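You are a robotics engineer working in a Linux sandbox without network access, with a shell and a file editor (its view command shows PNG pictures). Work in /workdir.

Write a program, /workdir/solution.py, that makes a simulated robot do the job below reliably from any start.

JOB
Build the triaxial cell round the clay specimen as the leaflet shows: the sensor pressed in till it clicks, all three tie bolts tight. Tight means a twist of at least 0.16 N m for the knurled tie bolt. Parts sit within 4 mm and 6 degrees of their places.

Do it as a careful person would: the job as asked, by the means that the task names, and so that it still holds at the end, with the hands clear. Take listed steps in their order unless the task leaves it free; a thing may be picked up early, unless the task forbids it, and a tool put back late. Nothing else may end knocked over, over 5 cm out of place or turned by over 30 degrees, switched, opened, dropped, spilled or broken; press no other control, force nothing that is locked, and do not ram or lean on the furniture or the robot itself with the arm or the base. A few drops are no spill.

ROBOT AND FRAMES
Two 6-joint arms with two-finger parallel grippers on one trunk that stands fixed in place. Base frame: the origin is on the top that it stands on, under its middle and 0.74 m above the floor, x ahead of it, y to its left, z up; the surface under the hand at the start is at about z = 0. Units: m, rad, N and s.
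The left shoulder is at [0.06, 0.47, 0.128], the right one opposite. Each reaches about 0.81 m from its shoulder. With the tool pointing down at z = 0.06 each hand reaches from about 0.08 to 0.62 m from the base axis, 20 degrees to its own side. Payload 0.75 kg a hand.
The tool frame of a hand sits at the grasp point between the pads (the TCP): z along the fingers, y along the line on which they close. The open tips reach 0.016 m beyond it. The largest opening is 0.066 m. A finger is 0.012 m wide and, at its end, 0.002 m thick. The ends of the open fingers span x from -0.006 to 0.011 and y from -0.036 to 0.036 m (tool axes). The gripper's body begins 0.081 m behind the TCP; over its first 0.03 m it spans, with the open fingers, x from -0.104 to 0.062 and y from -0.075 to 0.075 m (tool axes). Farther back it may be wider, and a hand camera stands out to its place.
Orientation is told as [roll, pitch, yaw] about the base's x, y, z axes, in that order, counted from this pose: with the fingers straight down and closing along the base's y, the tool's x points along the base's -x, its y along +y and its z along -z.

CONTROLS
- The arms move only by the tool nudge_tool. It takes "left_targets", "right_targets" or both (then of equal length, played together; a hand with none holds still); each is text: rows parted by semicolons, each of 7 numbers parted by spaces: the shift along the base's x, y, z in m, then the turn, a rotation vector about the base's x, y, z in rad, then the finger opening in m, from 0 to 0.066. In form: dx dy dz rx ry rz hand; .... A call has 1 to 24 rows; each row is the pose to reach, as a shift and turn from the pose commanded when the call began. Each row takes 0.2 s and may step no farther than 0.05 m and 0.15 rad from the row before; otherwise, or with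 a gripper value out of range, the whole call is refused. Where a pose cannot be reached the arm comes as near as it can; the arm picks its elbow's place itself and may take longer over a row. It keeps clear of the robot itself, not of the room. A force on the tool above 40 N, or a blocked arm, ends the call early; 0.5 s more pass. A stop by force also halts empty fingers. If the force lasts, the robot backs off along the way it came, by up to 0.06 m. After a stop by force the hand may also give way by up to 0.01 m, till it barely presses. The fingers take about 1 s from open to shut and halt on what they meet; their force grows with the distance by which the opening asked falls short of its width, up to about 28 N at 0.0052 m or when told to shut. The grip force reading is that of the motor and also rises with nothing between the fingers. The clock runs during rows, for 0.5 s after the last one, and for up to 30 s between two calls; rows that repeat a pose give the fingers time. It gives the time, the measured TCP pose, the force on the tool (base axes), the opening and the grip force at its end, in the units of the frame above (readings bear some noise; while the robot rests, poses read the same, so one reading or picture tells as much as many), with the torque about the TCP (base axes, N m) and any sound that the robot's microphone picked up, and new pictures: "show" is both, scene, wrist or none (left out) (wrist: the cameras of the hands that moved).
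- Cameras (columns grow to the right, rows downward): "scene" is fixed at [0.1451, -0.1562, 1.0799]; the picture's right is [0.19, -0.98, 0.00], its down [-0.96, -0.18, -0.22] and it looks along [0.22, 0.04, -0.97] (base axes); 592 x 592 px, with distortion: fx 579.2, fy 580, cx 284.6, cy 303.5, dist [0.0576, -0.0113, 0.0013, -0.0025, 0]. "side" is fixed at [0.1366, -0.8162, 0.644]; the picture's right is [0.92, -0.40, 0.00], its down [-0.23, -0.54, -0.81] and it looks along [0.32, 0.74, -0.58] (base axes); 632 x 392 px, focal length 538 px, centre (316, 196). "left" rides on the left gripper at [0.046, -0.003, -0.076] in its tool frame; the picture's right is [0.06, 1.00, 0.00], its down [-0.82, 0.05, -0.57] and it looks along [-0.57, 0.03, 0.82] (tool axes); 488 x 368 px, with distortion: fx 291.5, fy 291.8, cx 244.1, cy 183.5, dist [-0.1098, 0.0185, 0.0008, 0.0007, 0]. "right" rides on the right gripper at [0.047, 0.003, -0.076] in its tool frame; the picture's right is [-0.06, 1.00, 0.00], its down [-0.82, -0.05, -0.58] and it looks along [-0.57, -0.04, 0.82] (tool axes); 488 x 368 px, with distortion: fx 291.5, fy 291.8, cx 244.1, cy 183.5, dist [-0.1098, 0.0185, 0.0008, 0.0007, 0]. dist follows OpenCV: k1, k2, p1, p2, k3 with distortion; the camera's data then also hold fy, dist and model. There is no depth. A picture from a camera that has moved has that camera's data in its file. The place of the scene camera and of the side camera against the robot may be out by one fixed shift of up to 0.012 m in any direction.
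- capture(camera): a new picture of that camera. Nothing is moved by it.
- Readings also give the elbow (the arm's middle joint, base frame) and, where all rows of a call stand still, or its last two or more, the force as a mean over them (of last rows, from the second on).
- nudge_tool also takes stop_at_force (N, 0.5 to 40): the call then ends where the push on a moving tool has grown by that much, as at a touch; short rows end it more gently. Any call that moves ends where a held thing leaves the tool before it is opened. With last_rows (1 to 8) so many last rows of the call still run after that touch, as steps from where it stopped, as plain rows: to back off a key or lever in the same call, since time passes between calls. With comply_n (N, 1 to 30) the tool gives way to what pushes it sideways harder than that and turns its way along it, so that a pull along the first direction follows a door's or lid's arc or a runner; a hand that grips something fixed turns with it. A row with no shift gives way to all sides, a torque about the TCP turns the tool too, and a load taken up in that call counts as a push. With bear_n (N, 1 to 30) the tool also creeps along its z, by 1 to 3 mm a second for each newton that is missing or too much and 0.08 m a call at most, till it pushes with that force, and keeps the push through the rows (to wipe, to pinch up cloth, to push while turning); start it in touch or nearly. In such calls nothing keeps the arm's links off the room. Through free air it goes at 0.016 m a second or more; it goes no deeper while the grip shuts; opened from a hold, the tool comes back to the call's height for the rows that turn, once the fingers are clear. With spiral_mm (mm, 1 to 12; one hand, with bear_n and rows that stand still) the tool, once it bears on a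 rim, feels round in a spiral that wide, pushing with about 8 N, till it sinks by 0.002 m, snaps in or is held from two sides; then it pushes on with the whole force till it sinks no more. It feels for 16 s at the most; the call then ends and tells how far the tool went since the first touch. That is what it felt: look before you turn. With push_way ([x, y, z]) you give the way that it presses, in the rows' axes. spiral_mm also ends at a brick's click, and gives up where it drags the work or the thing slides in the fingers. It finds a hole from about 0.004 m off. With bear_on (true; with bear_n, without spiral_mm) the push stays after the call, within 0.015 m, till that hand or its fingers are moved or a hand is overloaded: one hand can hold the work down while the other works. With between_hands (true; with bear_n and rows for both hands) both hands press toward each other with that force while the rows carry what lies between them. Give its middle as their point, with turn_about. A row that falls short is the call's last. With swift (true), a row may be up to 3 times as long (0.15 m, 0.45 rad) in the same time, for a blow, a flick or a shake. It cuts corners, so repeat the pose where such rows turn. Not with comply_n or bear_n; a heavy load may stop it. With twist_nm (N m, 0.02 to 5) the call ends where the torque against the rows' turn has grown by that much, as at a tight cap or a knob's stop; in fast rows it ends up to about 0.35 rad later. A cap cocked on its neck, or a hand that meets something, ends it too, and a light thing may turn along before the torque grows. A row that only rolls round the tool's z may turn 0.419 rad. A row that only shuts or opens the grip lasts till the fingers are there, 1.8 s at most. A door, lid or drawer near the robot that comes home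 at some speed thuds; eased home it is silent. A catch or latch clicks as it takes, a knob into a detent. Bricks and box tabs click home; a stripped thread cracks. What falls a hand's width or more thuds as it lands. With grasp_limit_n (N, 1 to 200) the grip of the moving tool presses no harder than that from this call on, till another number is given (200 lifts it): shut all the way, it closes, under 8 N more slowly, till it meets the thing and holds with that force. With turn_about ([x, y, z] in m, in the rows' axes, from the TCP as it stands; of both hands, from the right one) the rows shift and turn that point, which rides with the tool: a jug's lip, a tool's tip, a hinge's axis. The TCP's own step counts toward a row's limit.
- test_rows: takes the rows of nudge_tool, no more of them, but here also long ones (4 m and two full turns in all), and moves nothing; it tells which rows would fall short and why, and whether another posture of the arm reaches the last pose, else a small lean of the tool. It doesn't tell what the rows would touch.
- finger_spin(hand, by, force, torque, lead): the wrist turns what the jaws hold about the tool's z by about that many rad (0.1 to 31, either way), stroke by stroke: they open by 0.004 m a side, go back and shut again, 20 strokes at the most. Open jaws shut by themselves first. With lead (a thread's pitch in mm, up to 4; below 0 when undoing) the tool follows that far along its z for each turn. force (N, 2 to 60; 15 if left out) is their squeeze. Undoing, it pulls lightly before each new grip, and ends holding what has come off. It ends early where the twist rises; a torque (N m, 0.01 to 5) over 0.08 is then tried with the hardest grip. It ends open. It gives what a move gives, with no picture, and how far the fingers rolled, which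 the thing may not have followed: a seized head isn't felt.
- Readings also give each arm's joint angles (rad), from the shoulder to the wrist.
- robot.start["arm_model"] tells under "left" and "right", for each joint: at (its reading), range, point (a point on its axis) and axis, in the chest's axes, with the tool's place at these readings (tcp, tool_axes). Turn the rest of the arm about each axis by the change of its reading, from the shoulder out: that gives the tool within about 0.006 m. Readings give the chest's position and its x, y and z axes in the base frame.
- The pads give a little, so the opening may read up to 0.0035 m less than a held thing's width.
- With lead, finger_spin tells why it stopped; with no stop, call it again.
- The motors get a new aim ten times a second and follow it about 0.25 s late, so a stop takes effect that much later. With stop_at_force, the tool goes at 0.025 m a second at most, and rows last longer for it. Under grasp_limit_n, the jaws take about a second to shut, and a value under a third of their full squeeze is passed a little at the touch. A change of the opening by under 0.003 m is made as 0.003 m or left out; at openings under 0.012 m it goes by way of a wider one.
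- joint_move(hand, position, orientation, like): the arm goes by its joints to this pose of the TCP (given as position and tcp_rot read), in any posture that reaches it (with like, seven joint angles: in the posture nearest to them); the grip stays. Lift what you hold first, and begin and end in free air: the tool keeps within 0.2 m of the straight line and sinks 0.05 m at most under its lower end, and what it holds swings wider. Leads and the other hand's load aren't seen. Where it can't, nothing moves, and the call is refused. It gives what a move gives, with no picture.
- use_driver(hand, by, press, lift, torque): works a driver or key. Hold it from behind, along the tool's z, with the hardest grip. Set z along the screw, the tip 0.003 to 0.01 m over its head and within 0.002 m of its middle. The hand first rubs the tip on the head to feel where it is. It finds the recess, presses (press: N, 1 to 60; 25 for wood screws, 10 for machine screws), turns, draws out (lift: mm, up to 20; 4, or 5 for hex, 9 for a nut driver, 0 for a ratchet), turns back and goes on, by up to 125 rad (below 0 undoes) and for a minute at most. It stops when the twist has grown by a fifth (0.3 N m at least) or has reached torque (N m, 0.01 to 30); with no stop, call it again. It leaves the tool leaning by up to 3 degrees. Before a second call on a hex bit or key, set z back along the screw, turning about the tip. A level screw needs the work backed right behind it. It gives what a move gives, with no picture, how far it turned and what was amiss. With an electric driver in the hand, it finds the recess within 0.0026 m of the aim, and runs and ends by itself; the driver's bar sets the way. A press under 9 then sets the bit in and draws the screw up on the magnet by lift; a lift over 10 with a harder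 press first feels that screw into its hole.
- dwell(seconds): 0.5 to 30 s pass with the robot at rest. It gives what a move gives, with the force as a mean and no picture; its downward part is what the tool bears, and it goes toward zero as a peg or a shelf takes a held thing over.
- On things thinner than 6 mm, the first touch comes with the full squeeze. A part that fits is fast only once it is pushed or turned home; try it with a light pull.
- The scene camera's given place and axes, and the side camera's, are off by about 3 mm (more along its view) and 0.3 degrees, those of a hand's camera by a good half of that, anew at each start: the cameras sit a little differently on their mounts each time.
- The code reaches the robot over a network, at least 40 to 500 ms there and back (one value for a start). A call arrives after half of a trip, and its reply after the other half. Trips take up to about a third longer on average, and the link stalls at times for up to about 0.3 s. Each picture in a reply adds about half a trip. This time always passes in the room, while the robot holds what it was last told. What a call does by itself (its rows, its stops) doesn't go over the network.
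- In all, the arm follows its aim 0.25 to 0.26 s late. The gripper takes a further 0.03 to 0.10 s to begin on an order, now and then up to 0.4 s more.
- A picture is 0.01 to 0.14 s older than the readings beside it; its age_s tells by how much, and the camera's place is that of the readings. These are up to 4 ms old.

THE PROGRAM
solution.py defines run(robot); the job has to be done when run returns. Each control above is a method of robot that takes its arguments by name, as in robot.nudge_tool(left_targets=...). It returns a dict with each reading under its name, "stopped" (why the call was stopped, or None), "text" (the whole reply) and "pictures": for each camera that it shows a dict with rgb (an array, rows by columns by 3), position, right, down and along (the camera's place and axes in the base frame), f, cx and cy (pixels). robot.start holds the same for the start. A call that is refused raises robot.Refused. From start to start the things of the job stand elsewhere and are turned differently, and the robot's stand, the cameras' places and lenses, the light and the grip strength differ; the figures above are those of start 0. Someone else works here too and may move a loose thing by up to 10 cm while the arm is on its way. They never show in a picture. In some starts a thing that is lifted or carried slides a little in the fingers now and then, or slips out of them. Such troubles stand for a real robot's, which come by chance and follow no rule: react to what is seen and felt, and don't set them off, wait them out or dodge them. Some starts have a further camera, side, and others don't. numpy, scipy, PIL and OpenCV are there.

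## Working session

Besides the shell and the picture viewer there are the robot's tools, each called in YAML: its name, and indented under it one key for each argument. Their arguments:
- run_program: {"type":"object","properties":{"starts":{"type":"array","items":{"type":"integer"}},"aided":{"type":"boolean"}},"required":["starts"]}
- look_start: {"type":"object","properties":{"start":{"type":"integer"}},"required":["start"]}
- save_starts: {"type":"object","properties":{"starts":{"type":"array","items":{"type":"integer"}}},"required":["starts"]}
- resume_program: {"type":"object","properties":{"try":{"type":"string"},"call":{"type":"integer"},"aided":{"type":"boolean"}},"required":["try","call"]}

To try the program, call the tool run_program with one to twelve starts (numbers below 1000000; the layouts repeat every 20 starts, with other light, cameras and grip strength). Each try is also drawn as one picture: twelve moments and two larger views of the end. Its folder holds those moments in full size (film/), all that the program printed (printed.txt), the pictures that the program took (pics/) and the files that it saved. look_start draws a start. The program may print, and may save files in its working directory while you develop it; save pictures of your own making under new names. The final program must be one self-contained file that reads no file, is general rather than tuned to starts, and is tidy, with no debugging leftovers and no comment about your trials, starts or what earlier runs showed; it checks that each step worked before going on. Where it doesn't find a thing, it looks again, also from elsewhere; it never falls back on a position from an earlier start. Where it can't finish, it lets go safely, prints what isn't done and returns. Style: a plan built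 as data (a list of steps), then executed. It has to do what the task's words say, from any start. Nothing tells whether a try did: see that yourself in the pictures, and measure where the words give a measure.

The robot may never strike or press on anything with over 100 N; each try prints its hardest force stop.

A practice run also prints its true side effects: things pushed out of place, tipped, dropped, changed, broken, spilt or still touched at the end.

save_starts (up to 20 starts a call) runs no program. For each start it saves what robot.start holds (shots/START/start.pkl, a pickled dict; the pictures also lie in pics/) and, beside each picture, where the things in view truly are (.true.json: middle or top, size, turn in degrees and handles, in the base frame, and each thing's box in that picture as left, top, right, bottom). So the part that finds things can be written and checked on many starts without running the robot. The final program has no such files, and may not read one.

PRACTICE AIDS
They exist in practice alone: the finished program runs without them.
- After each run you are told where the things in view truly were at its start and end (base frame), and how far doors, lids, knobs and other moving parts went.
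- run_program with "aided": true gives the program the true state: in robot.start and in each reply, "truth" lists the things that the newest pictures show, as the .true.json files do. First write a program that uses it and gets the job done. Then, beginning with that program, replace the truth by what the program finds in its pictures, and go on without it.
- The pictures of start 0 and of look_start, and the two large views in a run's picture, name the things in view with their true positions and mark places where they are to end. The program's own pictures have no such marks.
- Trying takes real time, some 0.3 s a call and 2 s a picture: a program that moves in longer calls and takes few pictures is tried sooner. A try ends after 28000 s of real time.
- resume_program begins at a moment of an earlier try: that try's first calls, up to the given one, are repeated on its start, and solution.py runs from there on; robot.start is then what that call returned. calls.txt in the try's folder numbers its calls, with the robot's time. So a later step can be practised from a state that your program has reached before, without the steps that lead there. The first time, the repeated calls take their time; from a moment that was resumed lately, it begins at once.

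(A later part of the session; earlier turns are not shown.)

View /workdir/v/leaf.png

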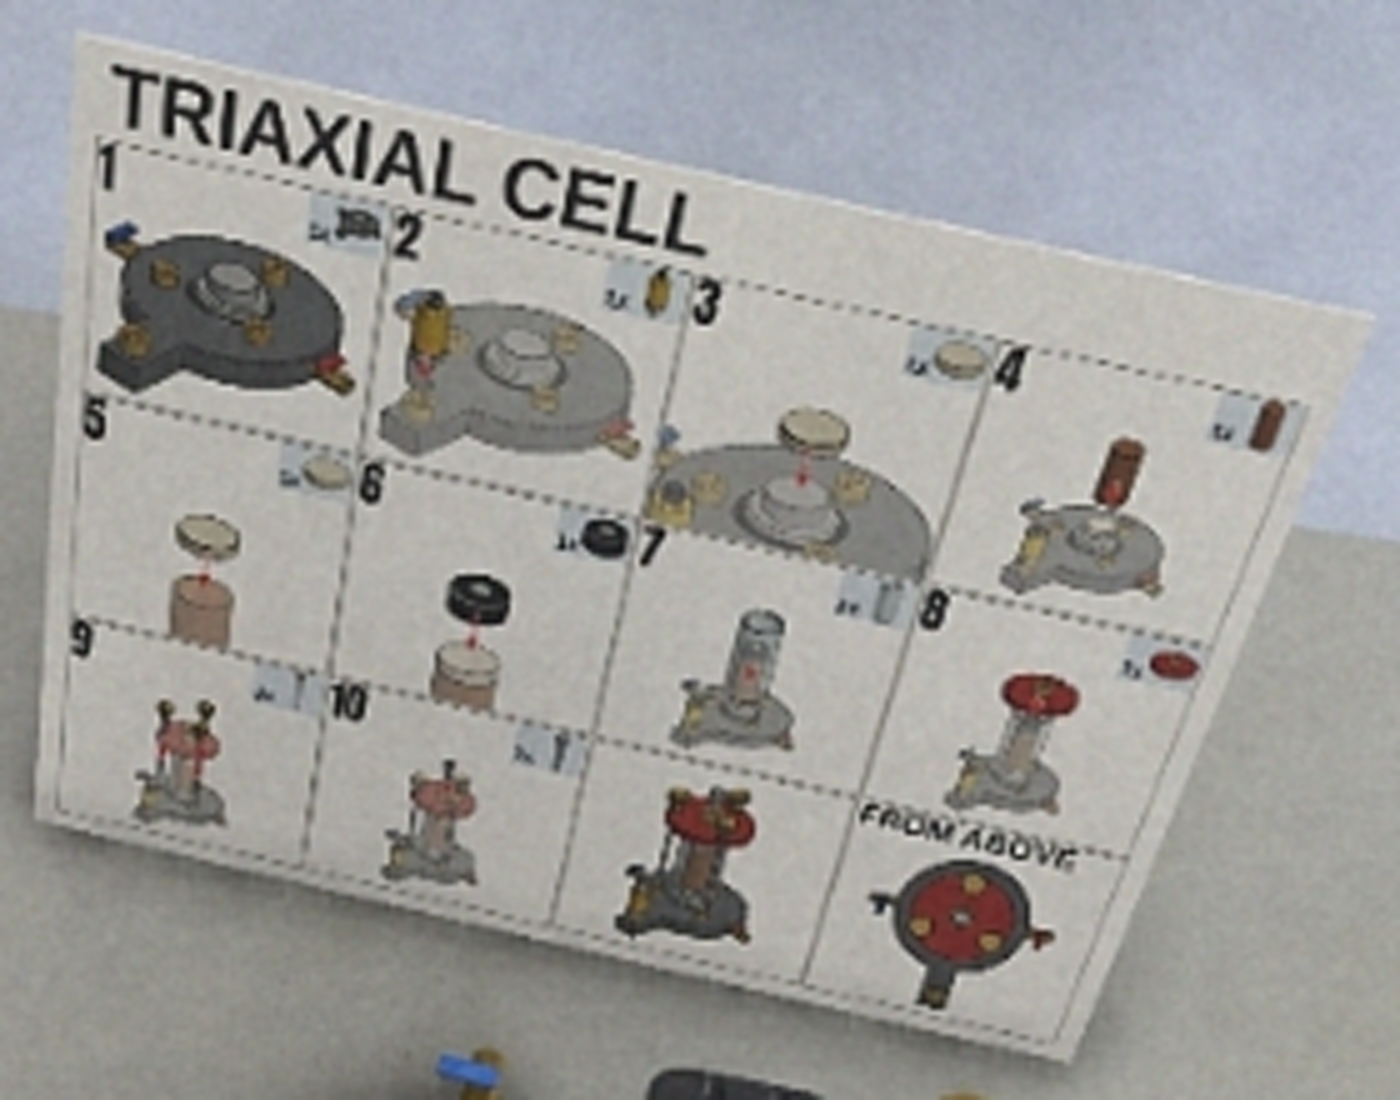

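View /workdir/v/m0.png

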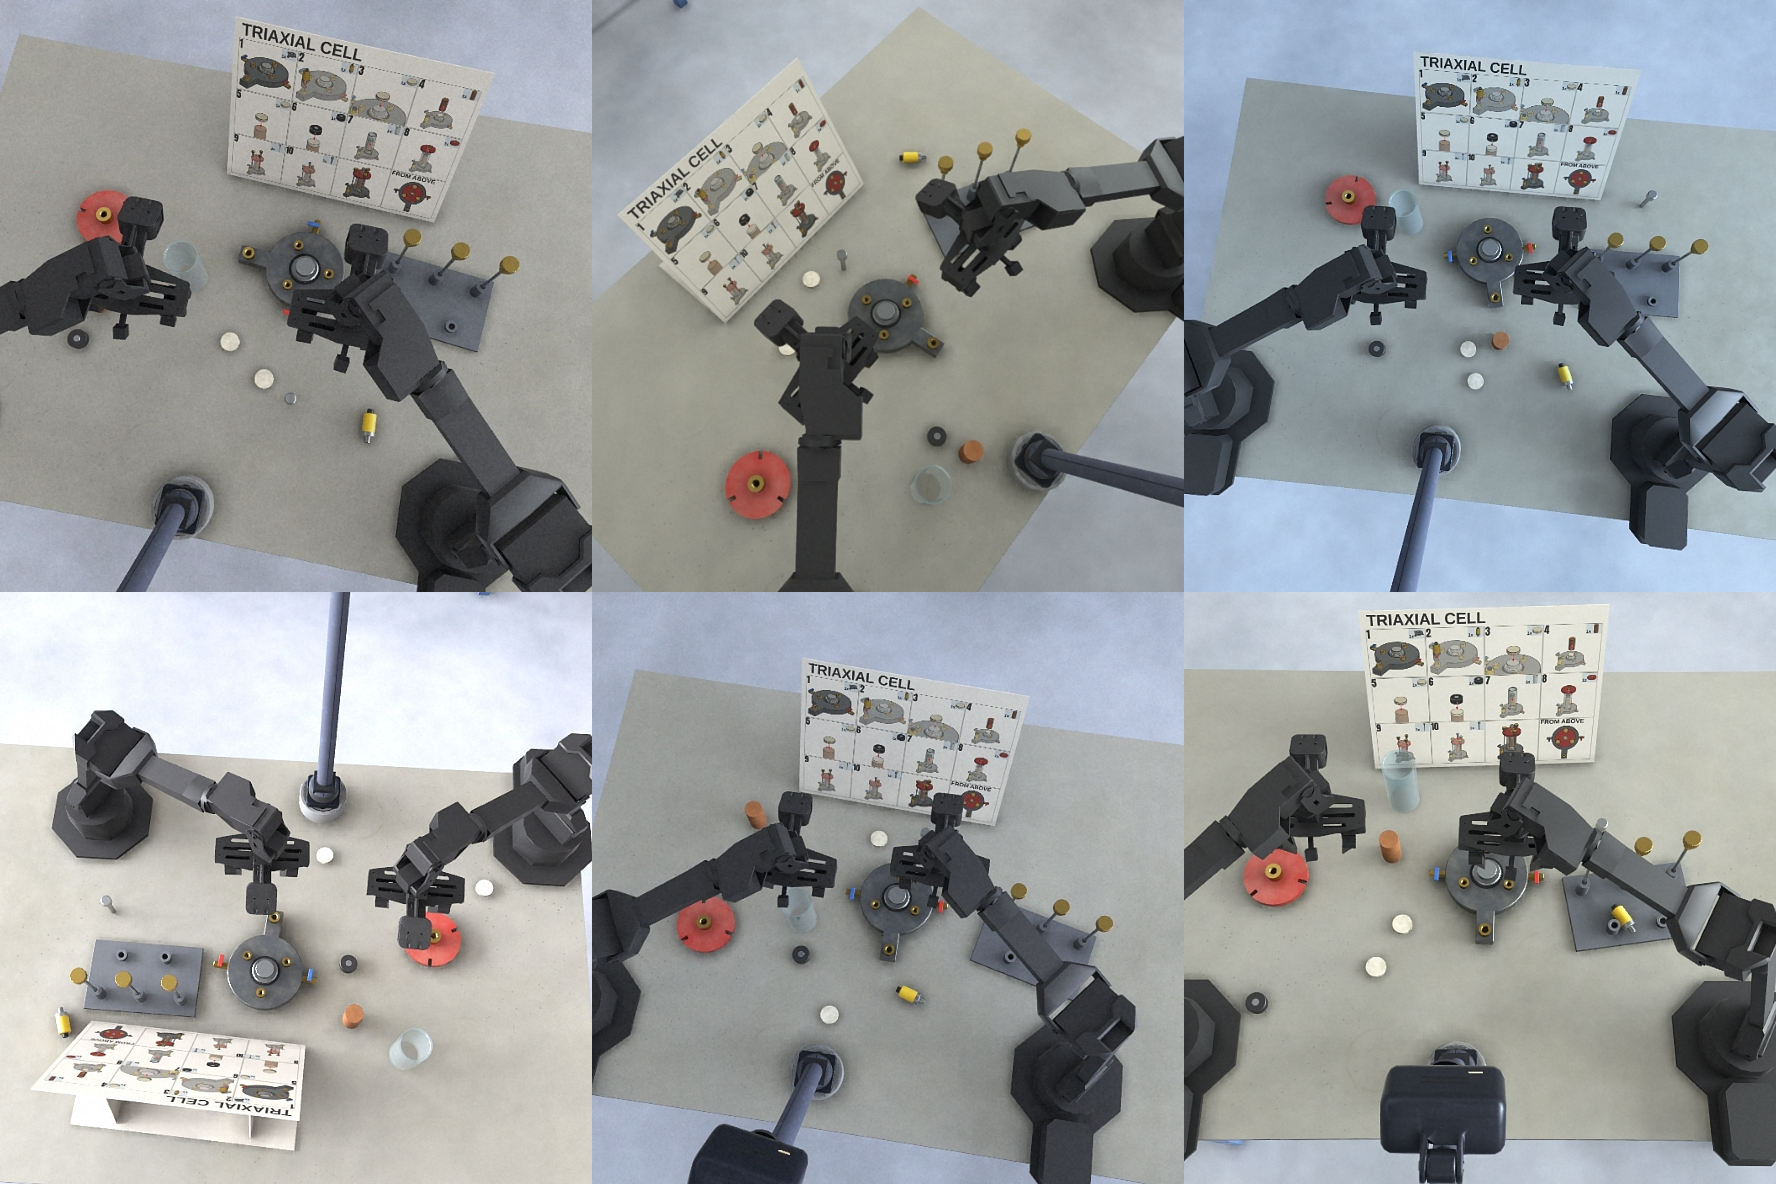

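View /workdir/v/m6.png

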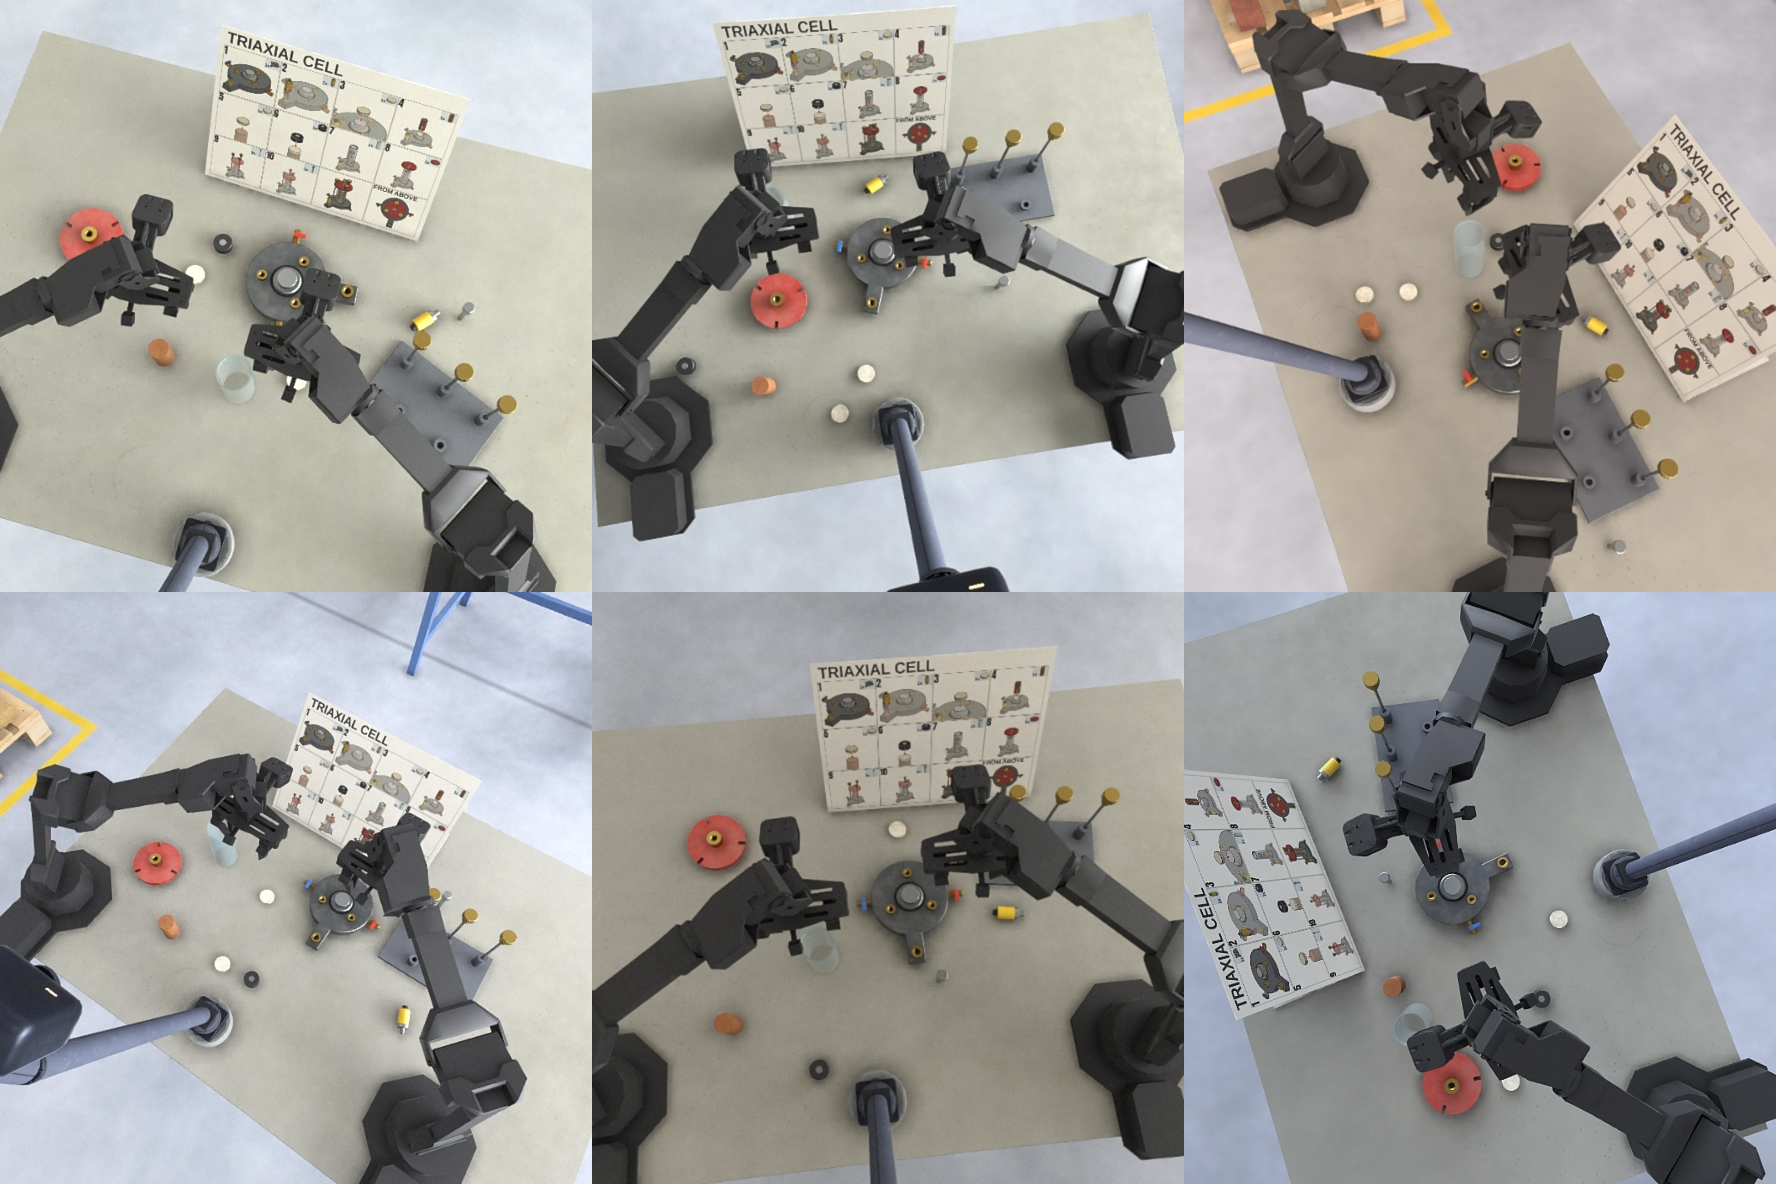

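View /workdir/v/m12.png

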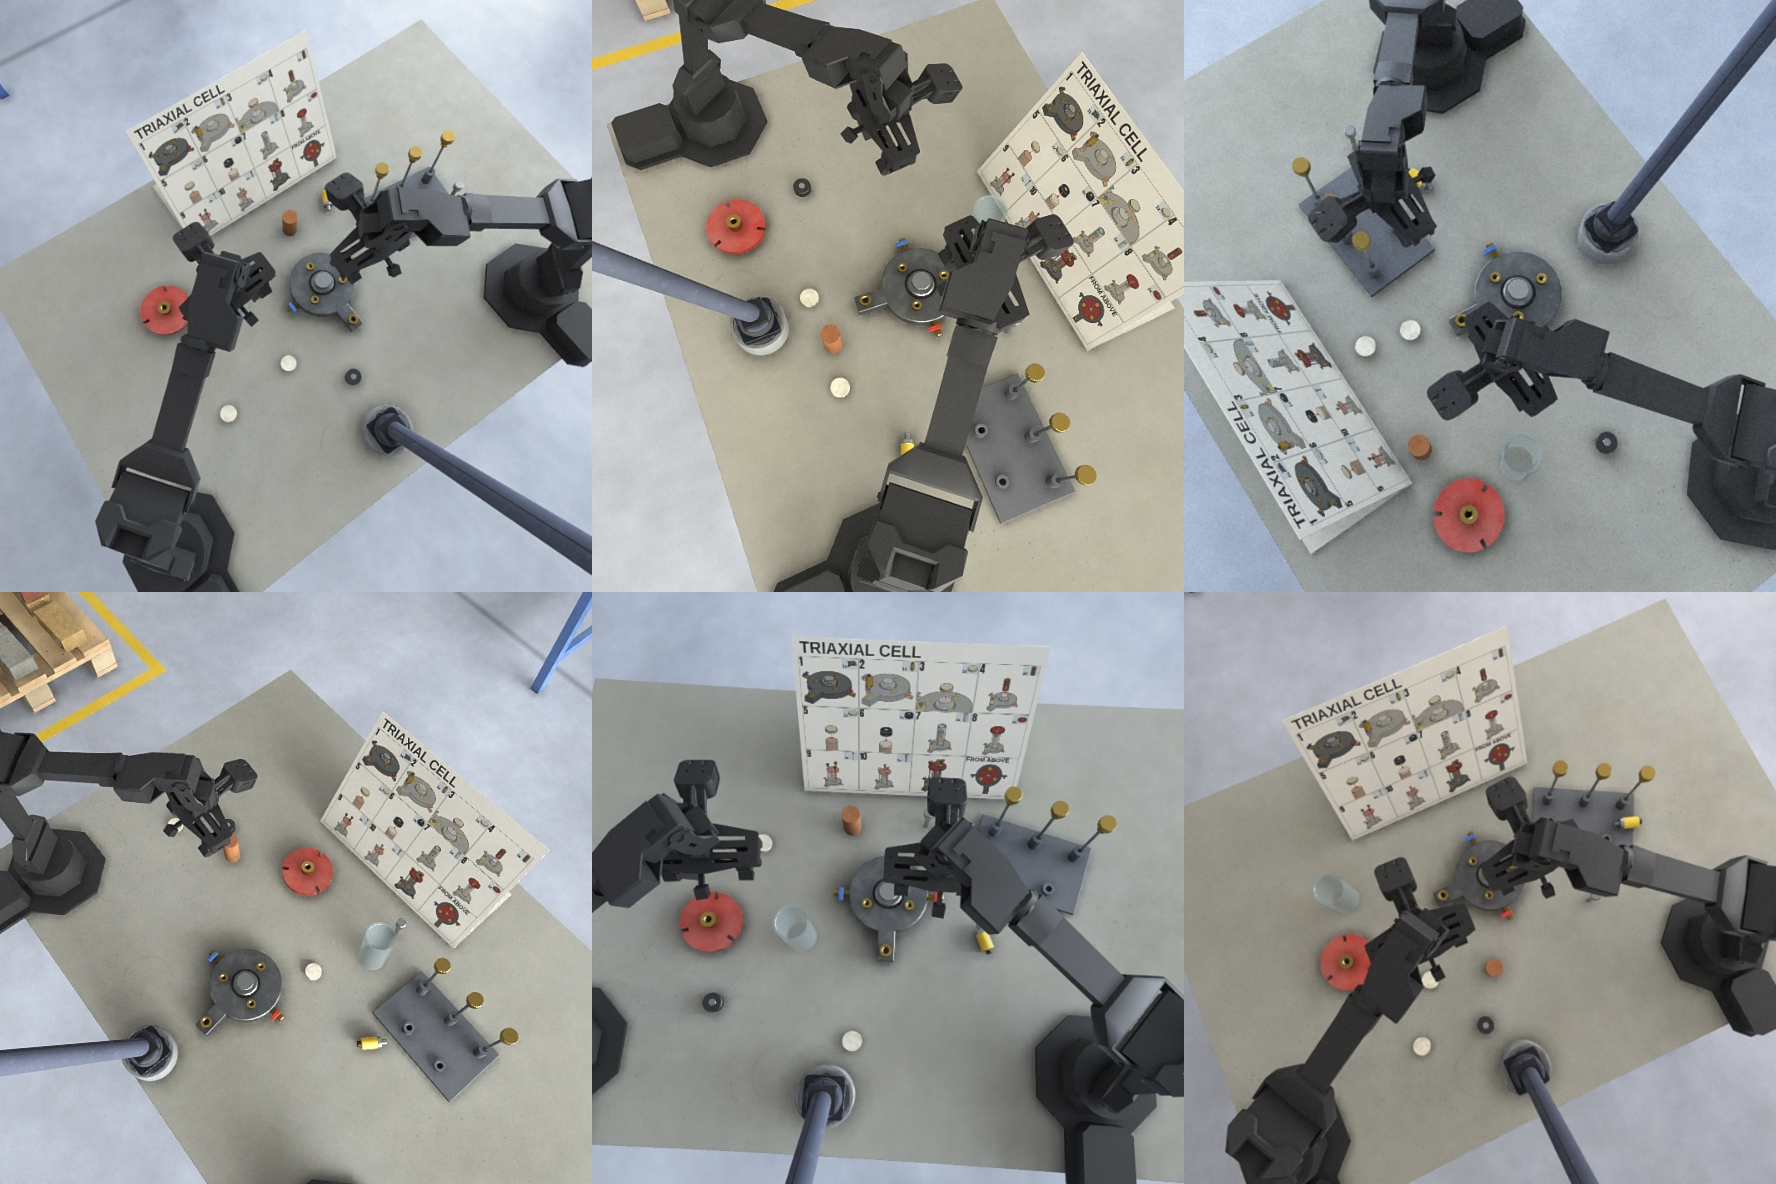

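```bash
cd /workdir; cat > truth.py <<'E'
import json,glob
def truth(i):
    T={}
    for f in sorted(glob.glob(f'/workdir/shots/{i}/pics/*.true.json')):
        for t in json.load(open(f))['things']:
            T[(t['name'],tuple(t['centre']))]=t
    return list(T.values())
E
python3 -c "
from truth import truth
ab={'triaxial cell base':'base','porous stone':'st','clay specimen':'clay','loading cap':'cap','clear tube':'tube','head plate':'head','loading ram':'ram','pressure sensor':'SEN','knurled tie bolt':'b','bolt rack':'rack'}
import collections
sz=collections.defaultdict(set)
for i in range(20):
    T=truth(i)
    T.sort(key=lambda t:list(ab).index(t['name']) if t['name'] in ab else 99)
    print(i,' '.join('%s(%d,%d,%d%s)'%(ab.get(t['name'],t['name']),*[round(1000*c) for c in t['centre']],(';%d'%t['yaw'] if ab.get(t['name']) in('base','SEN','rack','head') else '')+('/t%d'%t['tilt'] if t['tilt']>1 else '')) for t in T))
    for t in T: sz[t['name']].add(tuple(t['size']))
print(dict(sz))
"
```

```text
0 base(457,-101,21;176) st(239,-92,4) st(295,-16,4) clay(320,240,35) cap(247,260,8) tube(404,82,66) head(485,267,18;-127) ram(209,-146,38) SEN(192,-293,12;92/t90) b(494,-294,95) b(486,-374,95) b(477,-453,95) rack(444,-370,24;-96)
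1 base(360,-37,21;-84) st(554,4,4) st(491,138,4) clay(100,67,35) cap(162,81,8) tube(120,163,66) head(352,355,18;100) ram(521,-58,38) SEN(581,-353,12;134/t90) b(461,-290,95) b(424,-361,95) b(387,-432,95) rack(387,-342,24;-117)
2 base(414,-72,21;-78) st(149,-66,4) st(216,-43,4) clay(239,-109,35) cap(195,157,8) tube(490,122,66) head(526,261,18;19) ram(587,-403,38) SEN(180,-259,12;114/t90) b(444,-305,95) b(446,-385,95) b(448,-465,95) rack(404,-386,24;-89) leaflet(682,-96,133)
3 base(361,-94,21;-96) st(125,11,4) st(178,347,4) clay(469,79,35) cap(359,69,8) tube(530,184,66) head(297,236,18;-96) ram(276,-418,38) SEN(510,-481,12;110/t90) b(455,-257,95) b(453,-337,95) b(452,-417,95) rack(412,-336,24;-91) leaflet(610,-223,133)
4 base(333,-100,21;-90) st(485,-45,4) st(111,-4,4) clay(487,211,35) cap(219,71,8) tube(294,83,66) head(251,270,18;-73) ram(489,-138,38) SEN(171,-155,12;163/t90) b(361,-317,95) b(343,-395,95) b(324,-473,95) rack(302,-386,24;-103) leaflet(654,-75,133)
5 base(329,-51,21;-92) st(264,99,4) st(185,142,4) clay(400,122,35) cap(121,342,8) tube(514,104,66) head(353,328,18;45) ram(431,-256,38) SEN(271,-294,20;123/t90) b(330,-223,95) b(341,-302,95) b(353,-381,95) rack(300,-308,24;-82) leaflet(680,-46,133)
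6 base(474,-37,21;4) st(306,-75,4) st(444,157,4) clay(284,164,35) cap(514,124,8) tube(268,21,66) head(458,358,18;-13) ram(496,-329,38) SEN(473,-268,12;-133/t90) b(388,-253,95) b(357,-327,95) b(326,-401,95) rack(319,-311,24;-113)
7 base(322,-16,21;-110) st(36,111,4) st(106,47,4) clay(113,250,35) cap(178,403,8) tube(452,176,66) head(281,202,18;78) ram(241,-251,38) SEN(500,-36,12;-154/t90) b(483,-210,95) b(484,-290,95) b(485,-370,95) rack(443,-291,24;-89) leaflet(659,6,133)
8 base(260,-32,21;-171) st(58,178,4) st(140,148,4) clay(44,97,35) cap(354,174,8) tube(279,154,66) head(465,324,18;8) ram(277,-430,38) SEN(446,-70,12;33/t90) b(376,-195,95) b(375,-275,95) b(374,-355,95) rack(334,-275,24;-91) leaflet(617,-60,133)
9 base(364,-94,21;-91) st(311,65,4) st(118,54,4) clay(116,197,35) cap(126,-22,8) tube(347,214,66) head(233,336,18;-178) ram(519,-290,38) SEN(236,-344,12;110/t90) b(441,-260,95) b(441,-340,95) b(441,-420,95) rack(400,-340,24;-90) leaflet(623,-12,133)
10 base(333,-100,21;-90) st(509,-94,4) st(351,128,4) clay(155,249,35) cap(61,98,8) tube(264,76,66) head(516,269,18;170) ram(197,-136,38) SEN(311,-288,12;171/t90) b(483,-296,95) b(471,-376,95) b(460,-455,95) rack(430,-370,24;-98) leaflet(654,-168,133)
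11 base(297,-92,21;-84) st(143,42,4) st(340,307,4) clay(493,58,35) cap(230,177,8) tube(475,133,66) head(449,271,18;82) ram(441,-143,38) SEN(483,-401,12;-63/t90) b(370,-306,95) b(354,-385,95) b(339,-463,95) rack(314,-377,24;-101) leaflet(652,-194,133)
12 base(312,-81,21;-88) st(233,87,4) st(219,254,4) clay(497,-101,35) cap(128,-13,8) tube(416,109,66) head(490,245,18;120) ram(337,-459,46) SEN(506,-219,12;59/t90) b(431,-289,95) b(422,-369,95) b(412,-449,95) rack(381,-364,24;-97)
13 base(280,-37,21;-94) st(94,-160,4) st(103,23,4) clay(112,-79,35) cap(174,249,8) tube(454,6,66) head(23,215,18;119) ram(421,-180,38) SEN(162,-307,12;-24/t90) b(374,-289,95) b(372,-369,95) b(370,-449,95) rack(331,-368,24;-91) leaflet(625,-56,133)
14 base(219,-5,21;84) st(460,-75,4) st(382,-56,4) clay(478,123,35) cap(220,288,8) tube(360,229,66) head(473,254,18;-7) ram(275,-400,38) SEN(214,-278,12;19/t90) b(377,-176,95) b(383,-256,95) b(388,-336,95) rack(341,-259,24;-86) leaflet(615,-50,133)
15 base(201,-12,21;-82) st(356,-74,4) st(335,400,4) clay(391,255,35) cap(427,318,8) tube(474,-128,66) head(495,111,18;165) ram(549,-123,38) SEN(351,-260,12;-124/t90) b(506,-246,95) b(505,-326,95) b(505,-406,95)
16 base(339,-89,21;-90) st(92,-38,4) st(457,163,4) clay(502,-10,35) cap(146,218,8) tube(278,72,66) head(294,240,18;144) ram(513,-156,38) SEN(291,-272,12;-68/t90) b(507,-289,95) b(486,-366,95) b(464,-443,95) rack(446,-355,24;-106) leaflet(671,-118,133)
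17 base(380,-78,21;180) st(121,170,4) st(234,101,4) clay(201,-27,35) cap(104,36,8) tube(465,196,66) head(339,238,18;16) ram(245,-272,38) SEN(359,-419,20;-19/t90) b(481,-289,95) b(442,-359,95) b(403,-429,95) rack(406,-339,24;-119) leaflet(672,-78,133)
18 base(203,-48,21;176) st(449,-100,4) st(223,188,4) clay(389,-117,35) cap(431,350,8) tube(301,165,66) head(92,287,18;-157) ram(249,-316,38) SEN(459,-499,12;102/t90) b(485,-262,95) b(466,-340,95) b(447,-418,95) rack(426,-330,24;-104) leaflet(660,-128,133)
19 base(424,-47,21;-95) st(519,346,4) st(351,337,4) clay(593,217,35) cap(295,142,8) tube(170,215,66) head(450,221,18;9) ram(238,-312,38) SEN(412,-288,20;64/t90) b(515,-232,95) b(513,-313,95) b(511,-393,95) rack(472,-311,24;-92) leaflet(671,-118,133)
{'triaxial cell base': {(0.208, 0.203, 0.042)}, 'porous stone': {(0.035, 0.035, 0.008)}, 'clay specimen': {(0.035, 0.035, 0.07)}, 'loading cap': {(0.035, 0.035, 0.016)}, 'clear tube': {(0.06, 0.06, 0.132)}, 'head plate': {(0.113, 0.114, 0.036)}, 'loading ram': {(0.02, 0.02, 0.075)}, 'pressure sensor': {(0.024, 0.023, 0.06)}, 'knurled tie bolt': {(0.028, 0.028, 0.174)}, 'bolt rack': {(0.22, 0.14, 0.048)}, 'leaflet': {(0.42, 0.193, 0.265)}}
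```

```bash
cd /workdir; cat > solution.py <<'E'
import numpy as np, pickle, time, os
from scipy.spatial.transform import Rotation as Rot
R0=np.diag([-1.,1,-1])
LOG=[]
class A:
    def __init__(s,robot):
        s.r=robot; s.last=robot.start; s.op={'left':0.066,'right':0.066}
    def pose(s,h):
        return np.array(s.last[h+'_position']), Rot.from_euler('xyz',s.last[h+'_tcp_rot']).as_matrix()@R0
    def go(s,h,p,R,it=1,**kw):
        for k in range(it):
            p0,Rc=s.pose(h)
            d=np.array(p)-p0; w=Rot.from_matrix(R@Rc.T).as_rotvec()
            n=int(max(1,np.ceil(np.linalg.norm(d)/0.04),np.ceil(np.linalg.norm(w)/0.13)))
            n=min(n,24)
            rows=';'.join(' '.join('%.5f'%v for v in [*(d*i/n),*(w*i/n),s.op[h]]) for i in range(1,n+1))
            t=time.time()
            s.last=s.r.nudge_tool(**{h+'_targets':rows},**kw)
            p1,R1=s.pose(h)
            print(h,'go',np.round(p,3),'err',np.round((p1-p)*1000,1),np.round(np.degrees(Rot.from_matrix(R1@R.T).as_rotvec()),2),s.last[h+'_ft_force'],s.last['stopped'],'t',s.last['time_s'],round(time.time()-t,2))
    def cap(s,c):
        t=time.time()
        r=s.r.capture(camera=c)
        LOG.append((c,dict(s.last),r))
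        print('cap',c,round(time.time()-t,2))
        return r
def Rt(yaw,pitch=0,roll=0):
    return Rot.from_euler('xyz',[roll,pitch,yaw],degrees=True).as_matrix()@R0
def run(robot):
    print(os.getcwd(),os.listdir('.'),os.cpu_count(),[m for m in dir(robot) if m[0]!='_'])
    a=A(robot)
    print(robot.start.get('truth'))
    a.go('left',[0.25,0.45,0.3],Rt(0),2)
    print({k:v for k,v in a.last.items() if k!='pictures'})
    r=a.cap('scene')
    print({k:v for k,v in r.items() if k!='pictures'})
    h='right'
    for p,R in [([0.43,-0.11,0.2],Rt(0)),([0.42,-0.11,0.12],Rt(0)),([0.42,-0.07,0.09],Rt(0)),([0.43,-0.14,0.10],Rt(60)),([0.45,-0.02,0.08],Rt(60)),
                ([0.40,-0.15,0.12],Rt(45,-30)),([0.36,-0.2,0.25],Rt(0)),([0.19,-0.29,0.15],Rt(0)),([0.19,-0.29,0.05],Rt(0)),([0.19,-0.29,0.05],Rt(80)),([0.19,-0.2,0.15],Rt(80)),([0.2,-0.16,0.11],Rt(80)),
                ([0.36,-0.37,0.25],Rt(0)),([0.38,-0.37,0.1],Rt(0)),([0.38,-0.37,0.23],Rt(0)),([0.47,-0.37,0.22],Rt(0)),([0.3,-0.45,0.3],Rt(0))]:
        a.go(h,p,R,2); a.cap(h)
    h='left'
    for p,R in [([0.46,0.267,0.2],Rt(0)),([0.46,0.267,0.08],Rt(0)),([0.46,0.267,0.2],Rt(0)),([0.30,0.24,0.11],Rt(0)),([0.24,0.26,0.11],Rt(0)),([0.23,0.26,0.05],Rt(0)),([0.3,0.2,0.25],Rt(0)),([0.39,0.082,0.17],Rt(0)),([0.28,0.0,0.2],Rt(0)),([0.28,-0.016,0.06],Rt(0)),([0.28,0.0,0.2],Rt(0))]:
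        a.go(h,p,R,2); a.cap(h)
    pickle.dump(LOG,open('log.pkl','wb'))
E
```

```text
(no output)
```

run_program:
  starts: [0]
  aided: true

```text
start 0: the program ran to its end; ended at 80 s after 87 calls; force stops 0; side effects: none; picture: runs/002_start0/film.png
truly, at the start (base frame, m): triaxial cell base middle [0.457, -0.101, 0.021], turned 176.0 degrees; porous stone middle [0.239, -0.092, 0.004], turned 119.0 degrees; clay specimen middle [0.32, 0.24, 0.035], turned -28.0 degrees; porous stone middle [0.295, -0.016, 0.004], turned 157.0 degrees; loading cap middle [0.247, 0.26, 0.008], turned 69.0 degrees; clear tube middle [0.404, 0.082, 0.066], turned -60.0 degrees; head plate middle [0.485, 0.267, 0.018], turned -127.0 degrees; loading ram middle [0.209, -0.146, 0.038], turned -76.0 degrees; pressure sensor middle [0.192, -0.293, 0.012], turned 92.0 degrees; knurled tie bolt middle [0.494, -0.294, 0.095], turned -96.0 degrees; knurled tie bolt middle [0.486, -0.374, 0.095], turned -96.0 degrees; knurled tie bolt middle [0.477, -0.453, 0.095], turned -96.0 degrees; bolt rack middle [0.444, -0.37, 0.024], turned -96.0 degrees
truly, at the end (base frame, m): triaxial cell base middle [0.457, -0.101, 0.021], turned 176.0 degrees; porous stone middle [0.239, -0.092, 0.004], turned 119.0 degrees; clay specimen middle [0.32, 0.24, 0.035], turned -28.0 degrees; porous stone middle [0.295, -0.016, 0.004], turned 157.0 degrees; loading cap middle [0.247, 0.26, 0.008], turned 69.0 degrees; clear tube middle [0.404, 0.082, 0.066], turned -60.0 degrees; head plate middle [0.485, 0.267, 0.018], turned -127.0 degrees; loading ram middle [0.209, -0.146, 0.038], turned -76.0 degrees; pressure sensor middle [0.192, -0.293, 0.012], turned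 92.0 degrees; knurled tie bolt middle [0.494, -0.294, 0.095], turned -96.0 degrees; knurled tie bolt middle [0.486, -0.374, 0.095], turned -96.0 degrees; knurled tie bolt middle [0.477, -0.453, 0.095], turned -96.0 degrees; bolt rack middle [0.444, -0.37, 0.024], turned -96.0 degrees
1
right go [ 0.3  -0.45  0.3 ] err [-1.5 -0.4 -0.2] [ 0.    0.57 -0.11] [9.1, 2.0, 6.7] None t 51.0 0.86
cap right 0.67
left go [0.46  0.267 0.2  ] err [-5.3  0.3 -2.5] [ 0.23  0.11 -0.11] [-12.2, 7.0, -6.9] None t 53.5 1.19
left go [0.46  0.267 0.2  ] err [ 0.3 -1.9  0.2] [ 0.17 -0.17  0.  ] [-14.3, 7.6, -7.2] None t 54.3 0.4
cap left 0.67
left go [0.46  0.267 0.08 ] err [ 0.4 -0.5  7.2] [-0.06 -0.57  0.11] [1.7, -1.3, 5.0] None t 56.0 1.1
left go [0.46  0.267 0.08 ] err [ 0.5  0.9 -2.8] [0. 0. 0.] [-4.4, 2.1, 0.9] None t 56.9 0.94
cap left 0.53
left go [0.46  0.267 0.2  ] err [  2.9  -0.3 -22.9] [ 1.2   2.41 -0.03] [-0.4, -0.2, -6.6] None t 58.5 0.75
left go [0.46  0.267 0.2  ] err [0.9 0.3 0.3] [-0.11  0.    0.  ] [0.0, 1.2, -6.2] None t 59.3 0.53
cap left 0.57
left go [0.3  0.24 0.11] err [ 0.2  1.1 15.5] [-0.23 -1.2   0.11] [9.2, -8.8, 1.1] None t 61.2 1.03
left go [0.3  0.24 0.11] err [-1.4 -0.7  9.8] [-0.92 -1.49 -0.41] [0.7, -1.5, 5.0] None t 62.0 0.74
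cap left 0.54
left go [0.24 0.26 0.11] err [-0.3 -0.1 -8. ] [0.97 0.8  0.22] [7.7, -8.7, 0.4] None t 63.4 0.89
left go [0.24 0.26 0.11] err [-2.3  0.8 -2.7] [0.11 0.29 0.17] [3.5, -3.6, -6.0] None t 64.3 0.62
cap left 0.61
left go [0.23 0.26 0.05] err [ 2.8 -1.7 11.9] [-1.32 -0.91 -0.24] [1.8, -0.1, 4.8] None t 65.5 0.55
left go [0.23 0.26 0.05] err [-0.4  0.8 -1.3] [-0.29 -0.23  0.17] [1.8, -0.3, 5.5] None t 66.4 0.49
cap left 0.89
left go [0.3  0.2  0.25] err [-3.1  0.6 -7.2] [0.69 0.46 0.11] [-7.2, 8.6, -5.7] None t 68.5 0.87
left go [0.3  0.2  0.25] err [0.8 0.  0.5] [ 0.4   0.23 -0.29] [-7.6, 7.9, -7.4] None t 69.3 0.43
cap left 0.56
left go [0.39  0.082 0.17 ] err [ 0.5  2.4 -1.3] [-0.17 -0.11 -0.  ] [-12.6, 15.4, -6.6] None t 71.4 0.8
left go [0.39  0.082 0.17 ] err [ 0.  -1.4  0. ] [0.   0.   0.11] [-12.9, 17.0, -6.8] None t 72.3 0.51
cap left 0.88
left go [0.28 0.   0.2 ] err [0.6 0.6 1.8] [ 0.11 -0.11 -0.17] [-9.9, 19.7, -9.5] None t 74.0 0.65
left go [0.28 0.   0.2 ] err [ 0.3 -0.   1.5] [ 0.23 -0.11 -0.11] [-5.6, 13.3, -3.4] None t 74.8 0.36
cap left 0.66
left go [ 0.28  -0.016  0.06 ] err [ 0.9 -0.7  3.3] [-0.52 -0.17  0.23] [2.9, -2.5, 4.8] None t 76.5 0.64
left go [ 0.28  -0.016  0.06 ] err [-0.5 -0.4 -3. ] [0.   0.   0.11] [-1.0, 3.6, 2.6] None t 77.3 0.37
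cap left 0.54
left go [0.28 0.   0.2 ] err [  1.2  -2.8 -22.8] [ 2.24  1.03 -0.25] [-2.0, 3.6, -7.2] None t 78.9 1.02
left go [0.28 0.   0.2 ] err [ 0.9 -1.1  1.5] [ 0.11  0.17 -0.  ] [7.2, -12.5, 2.2] None t 80.1 0.52
cap left 0.5
```

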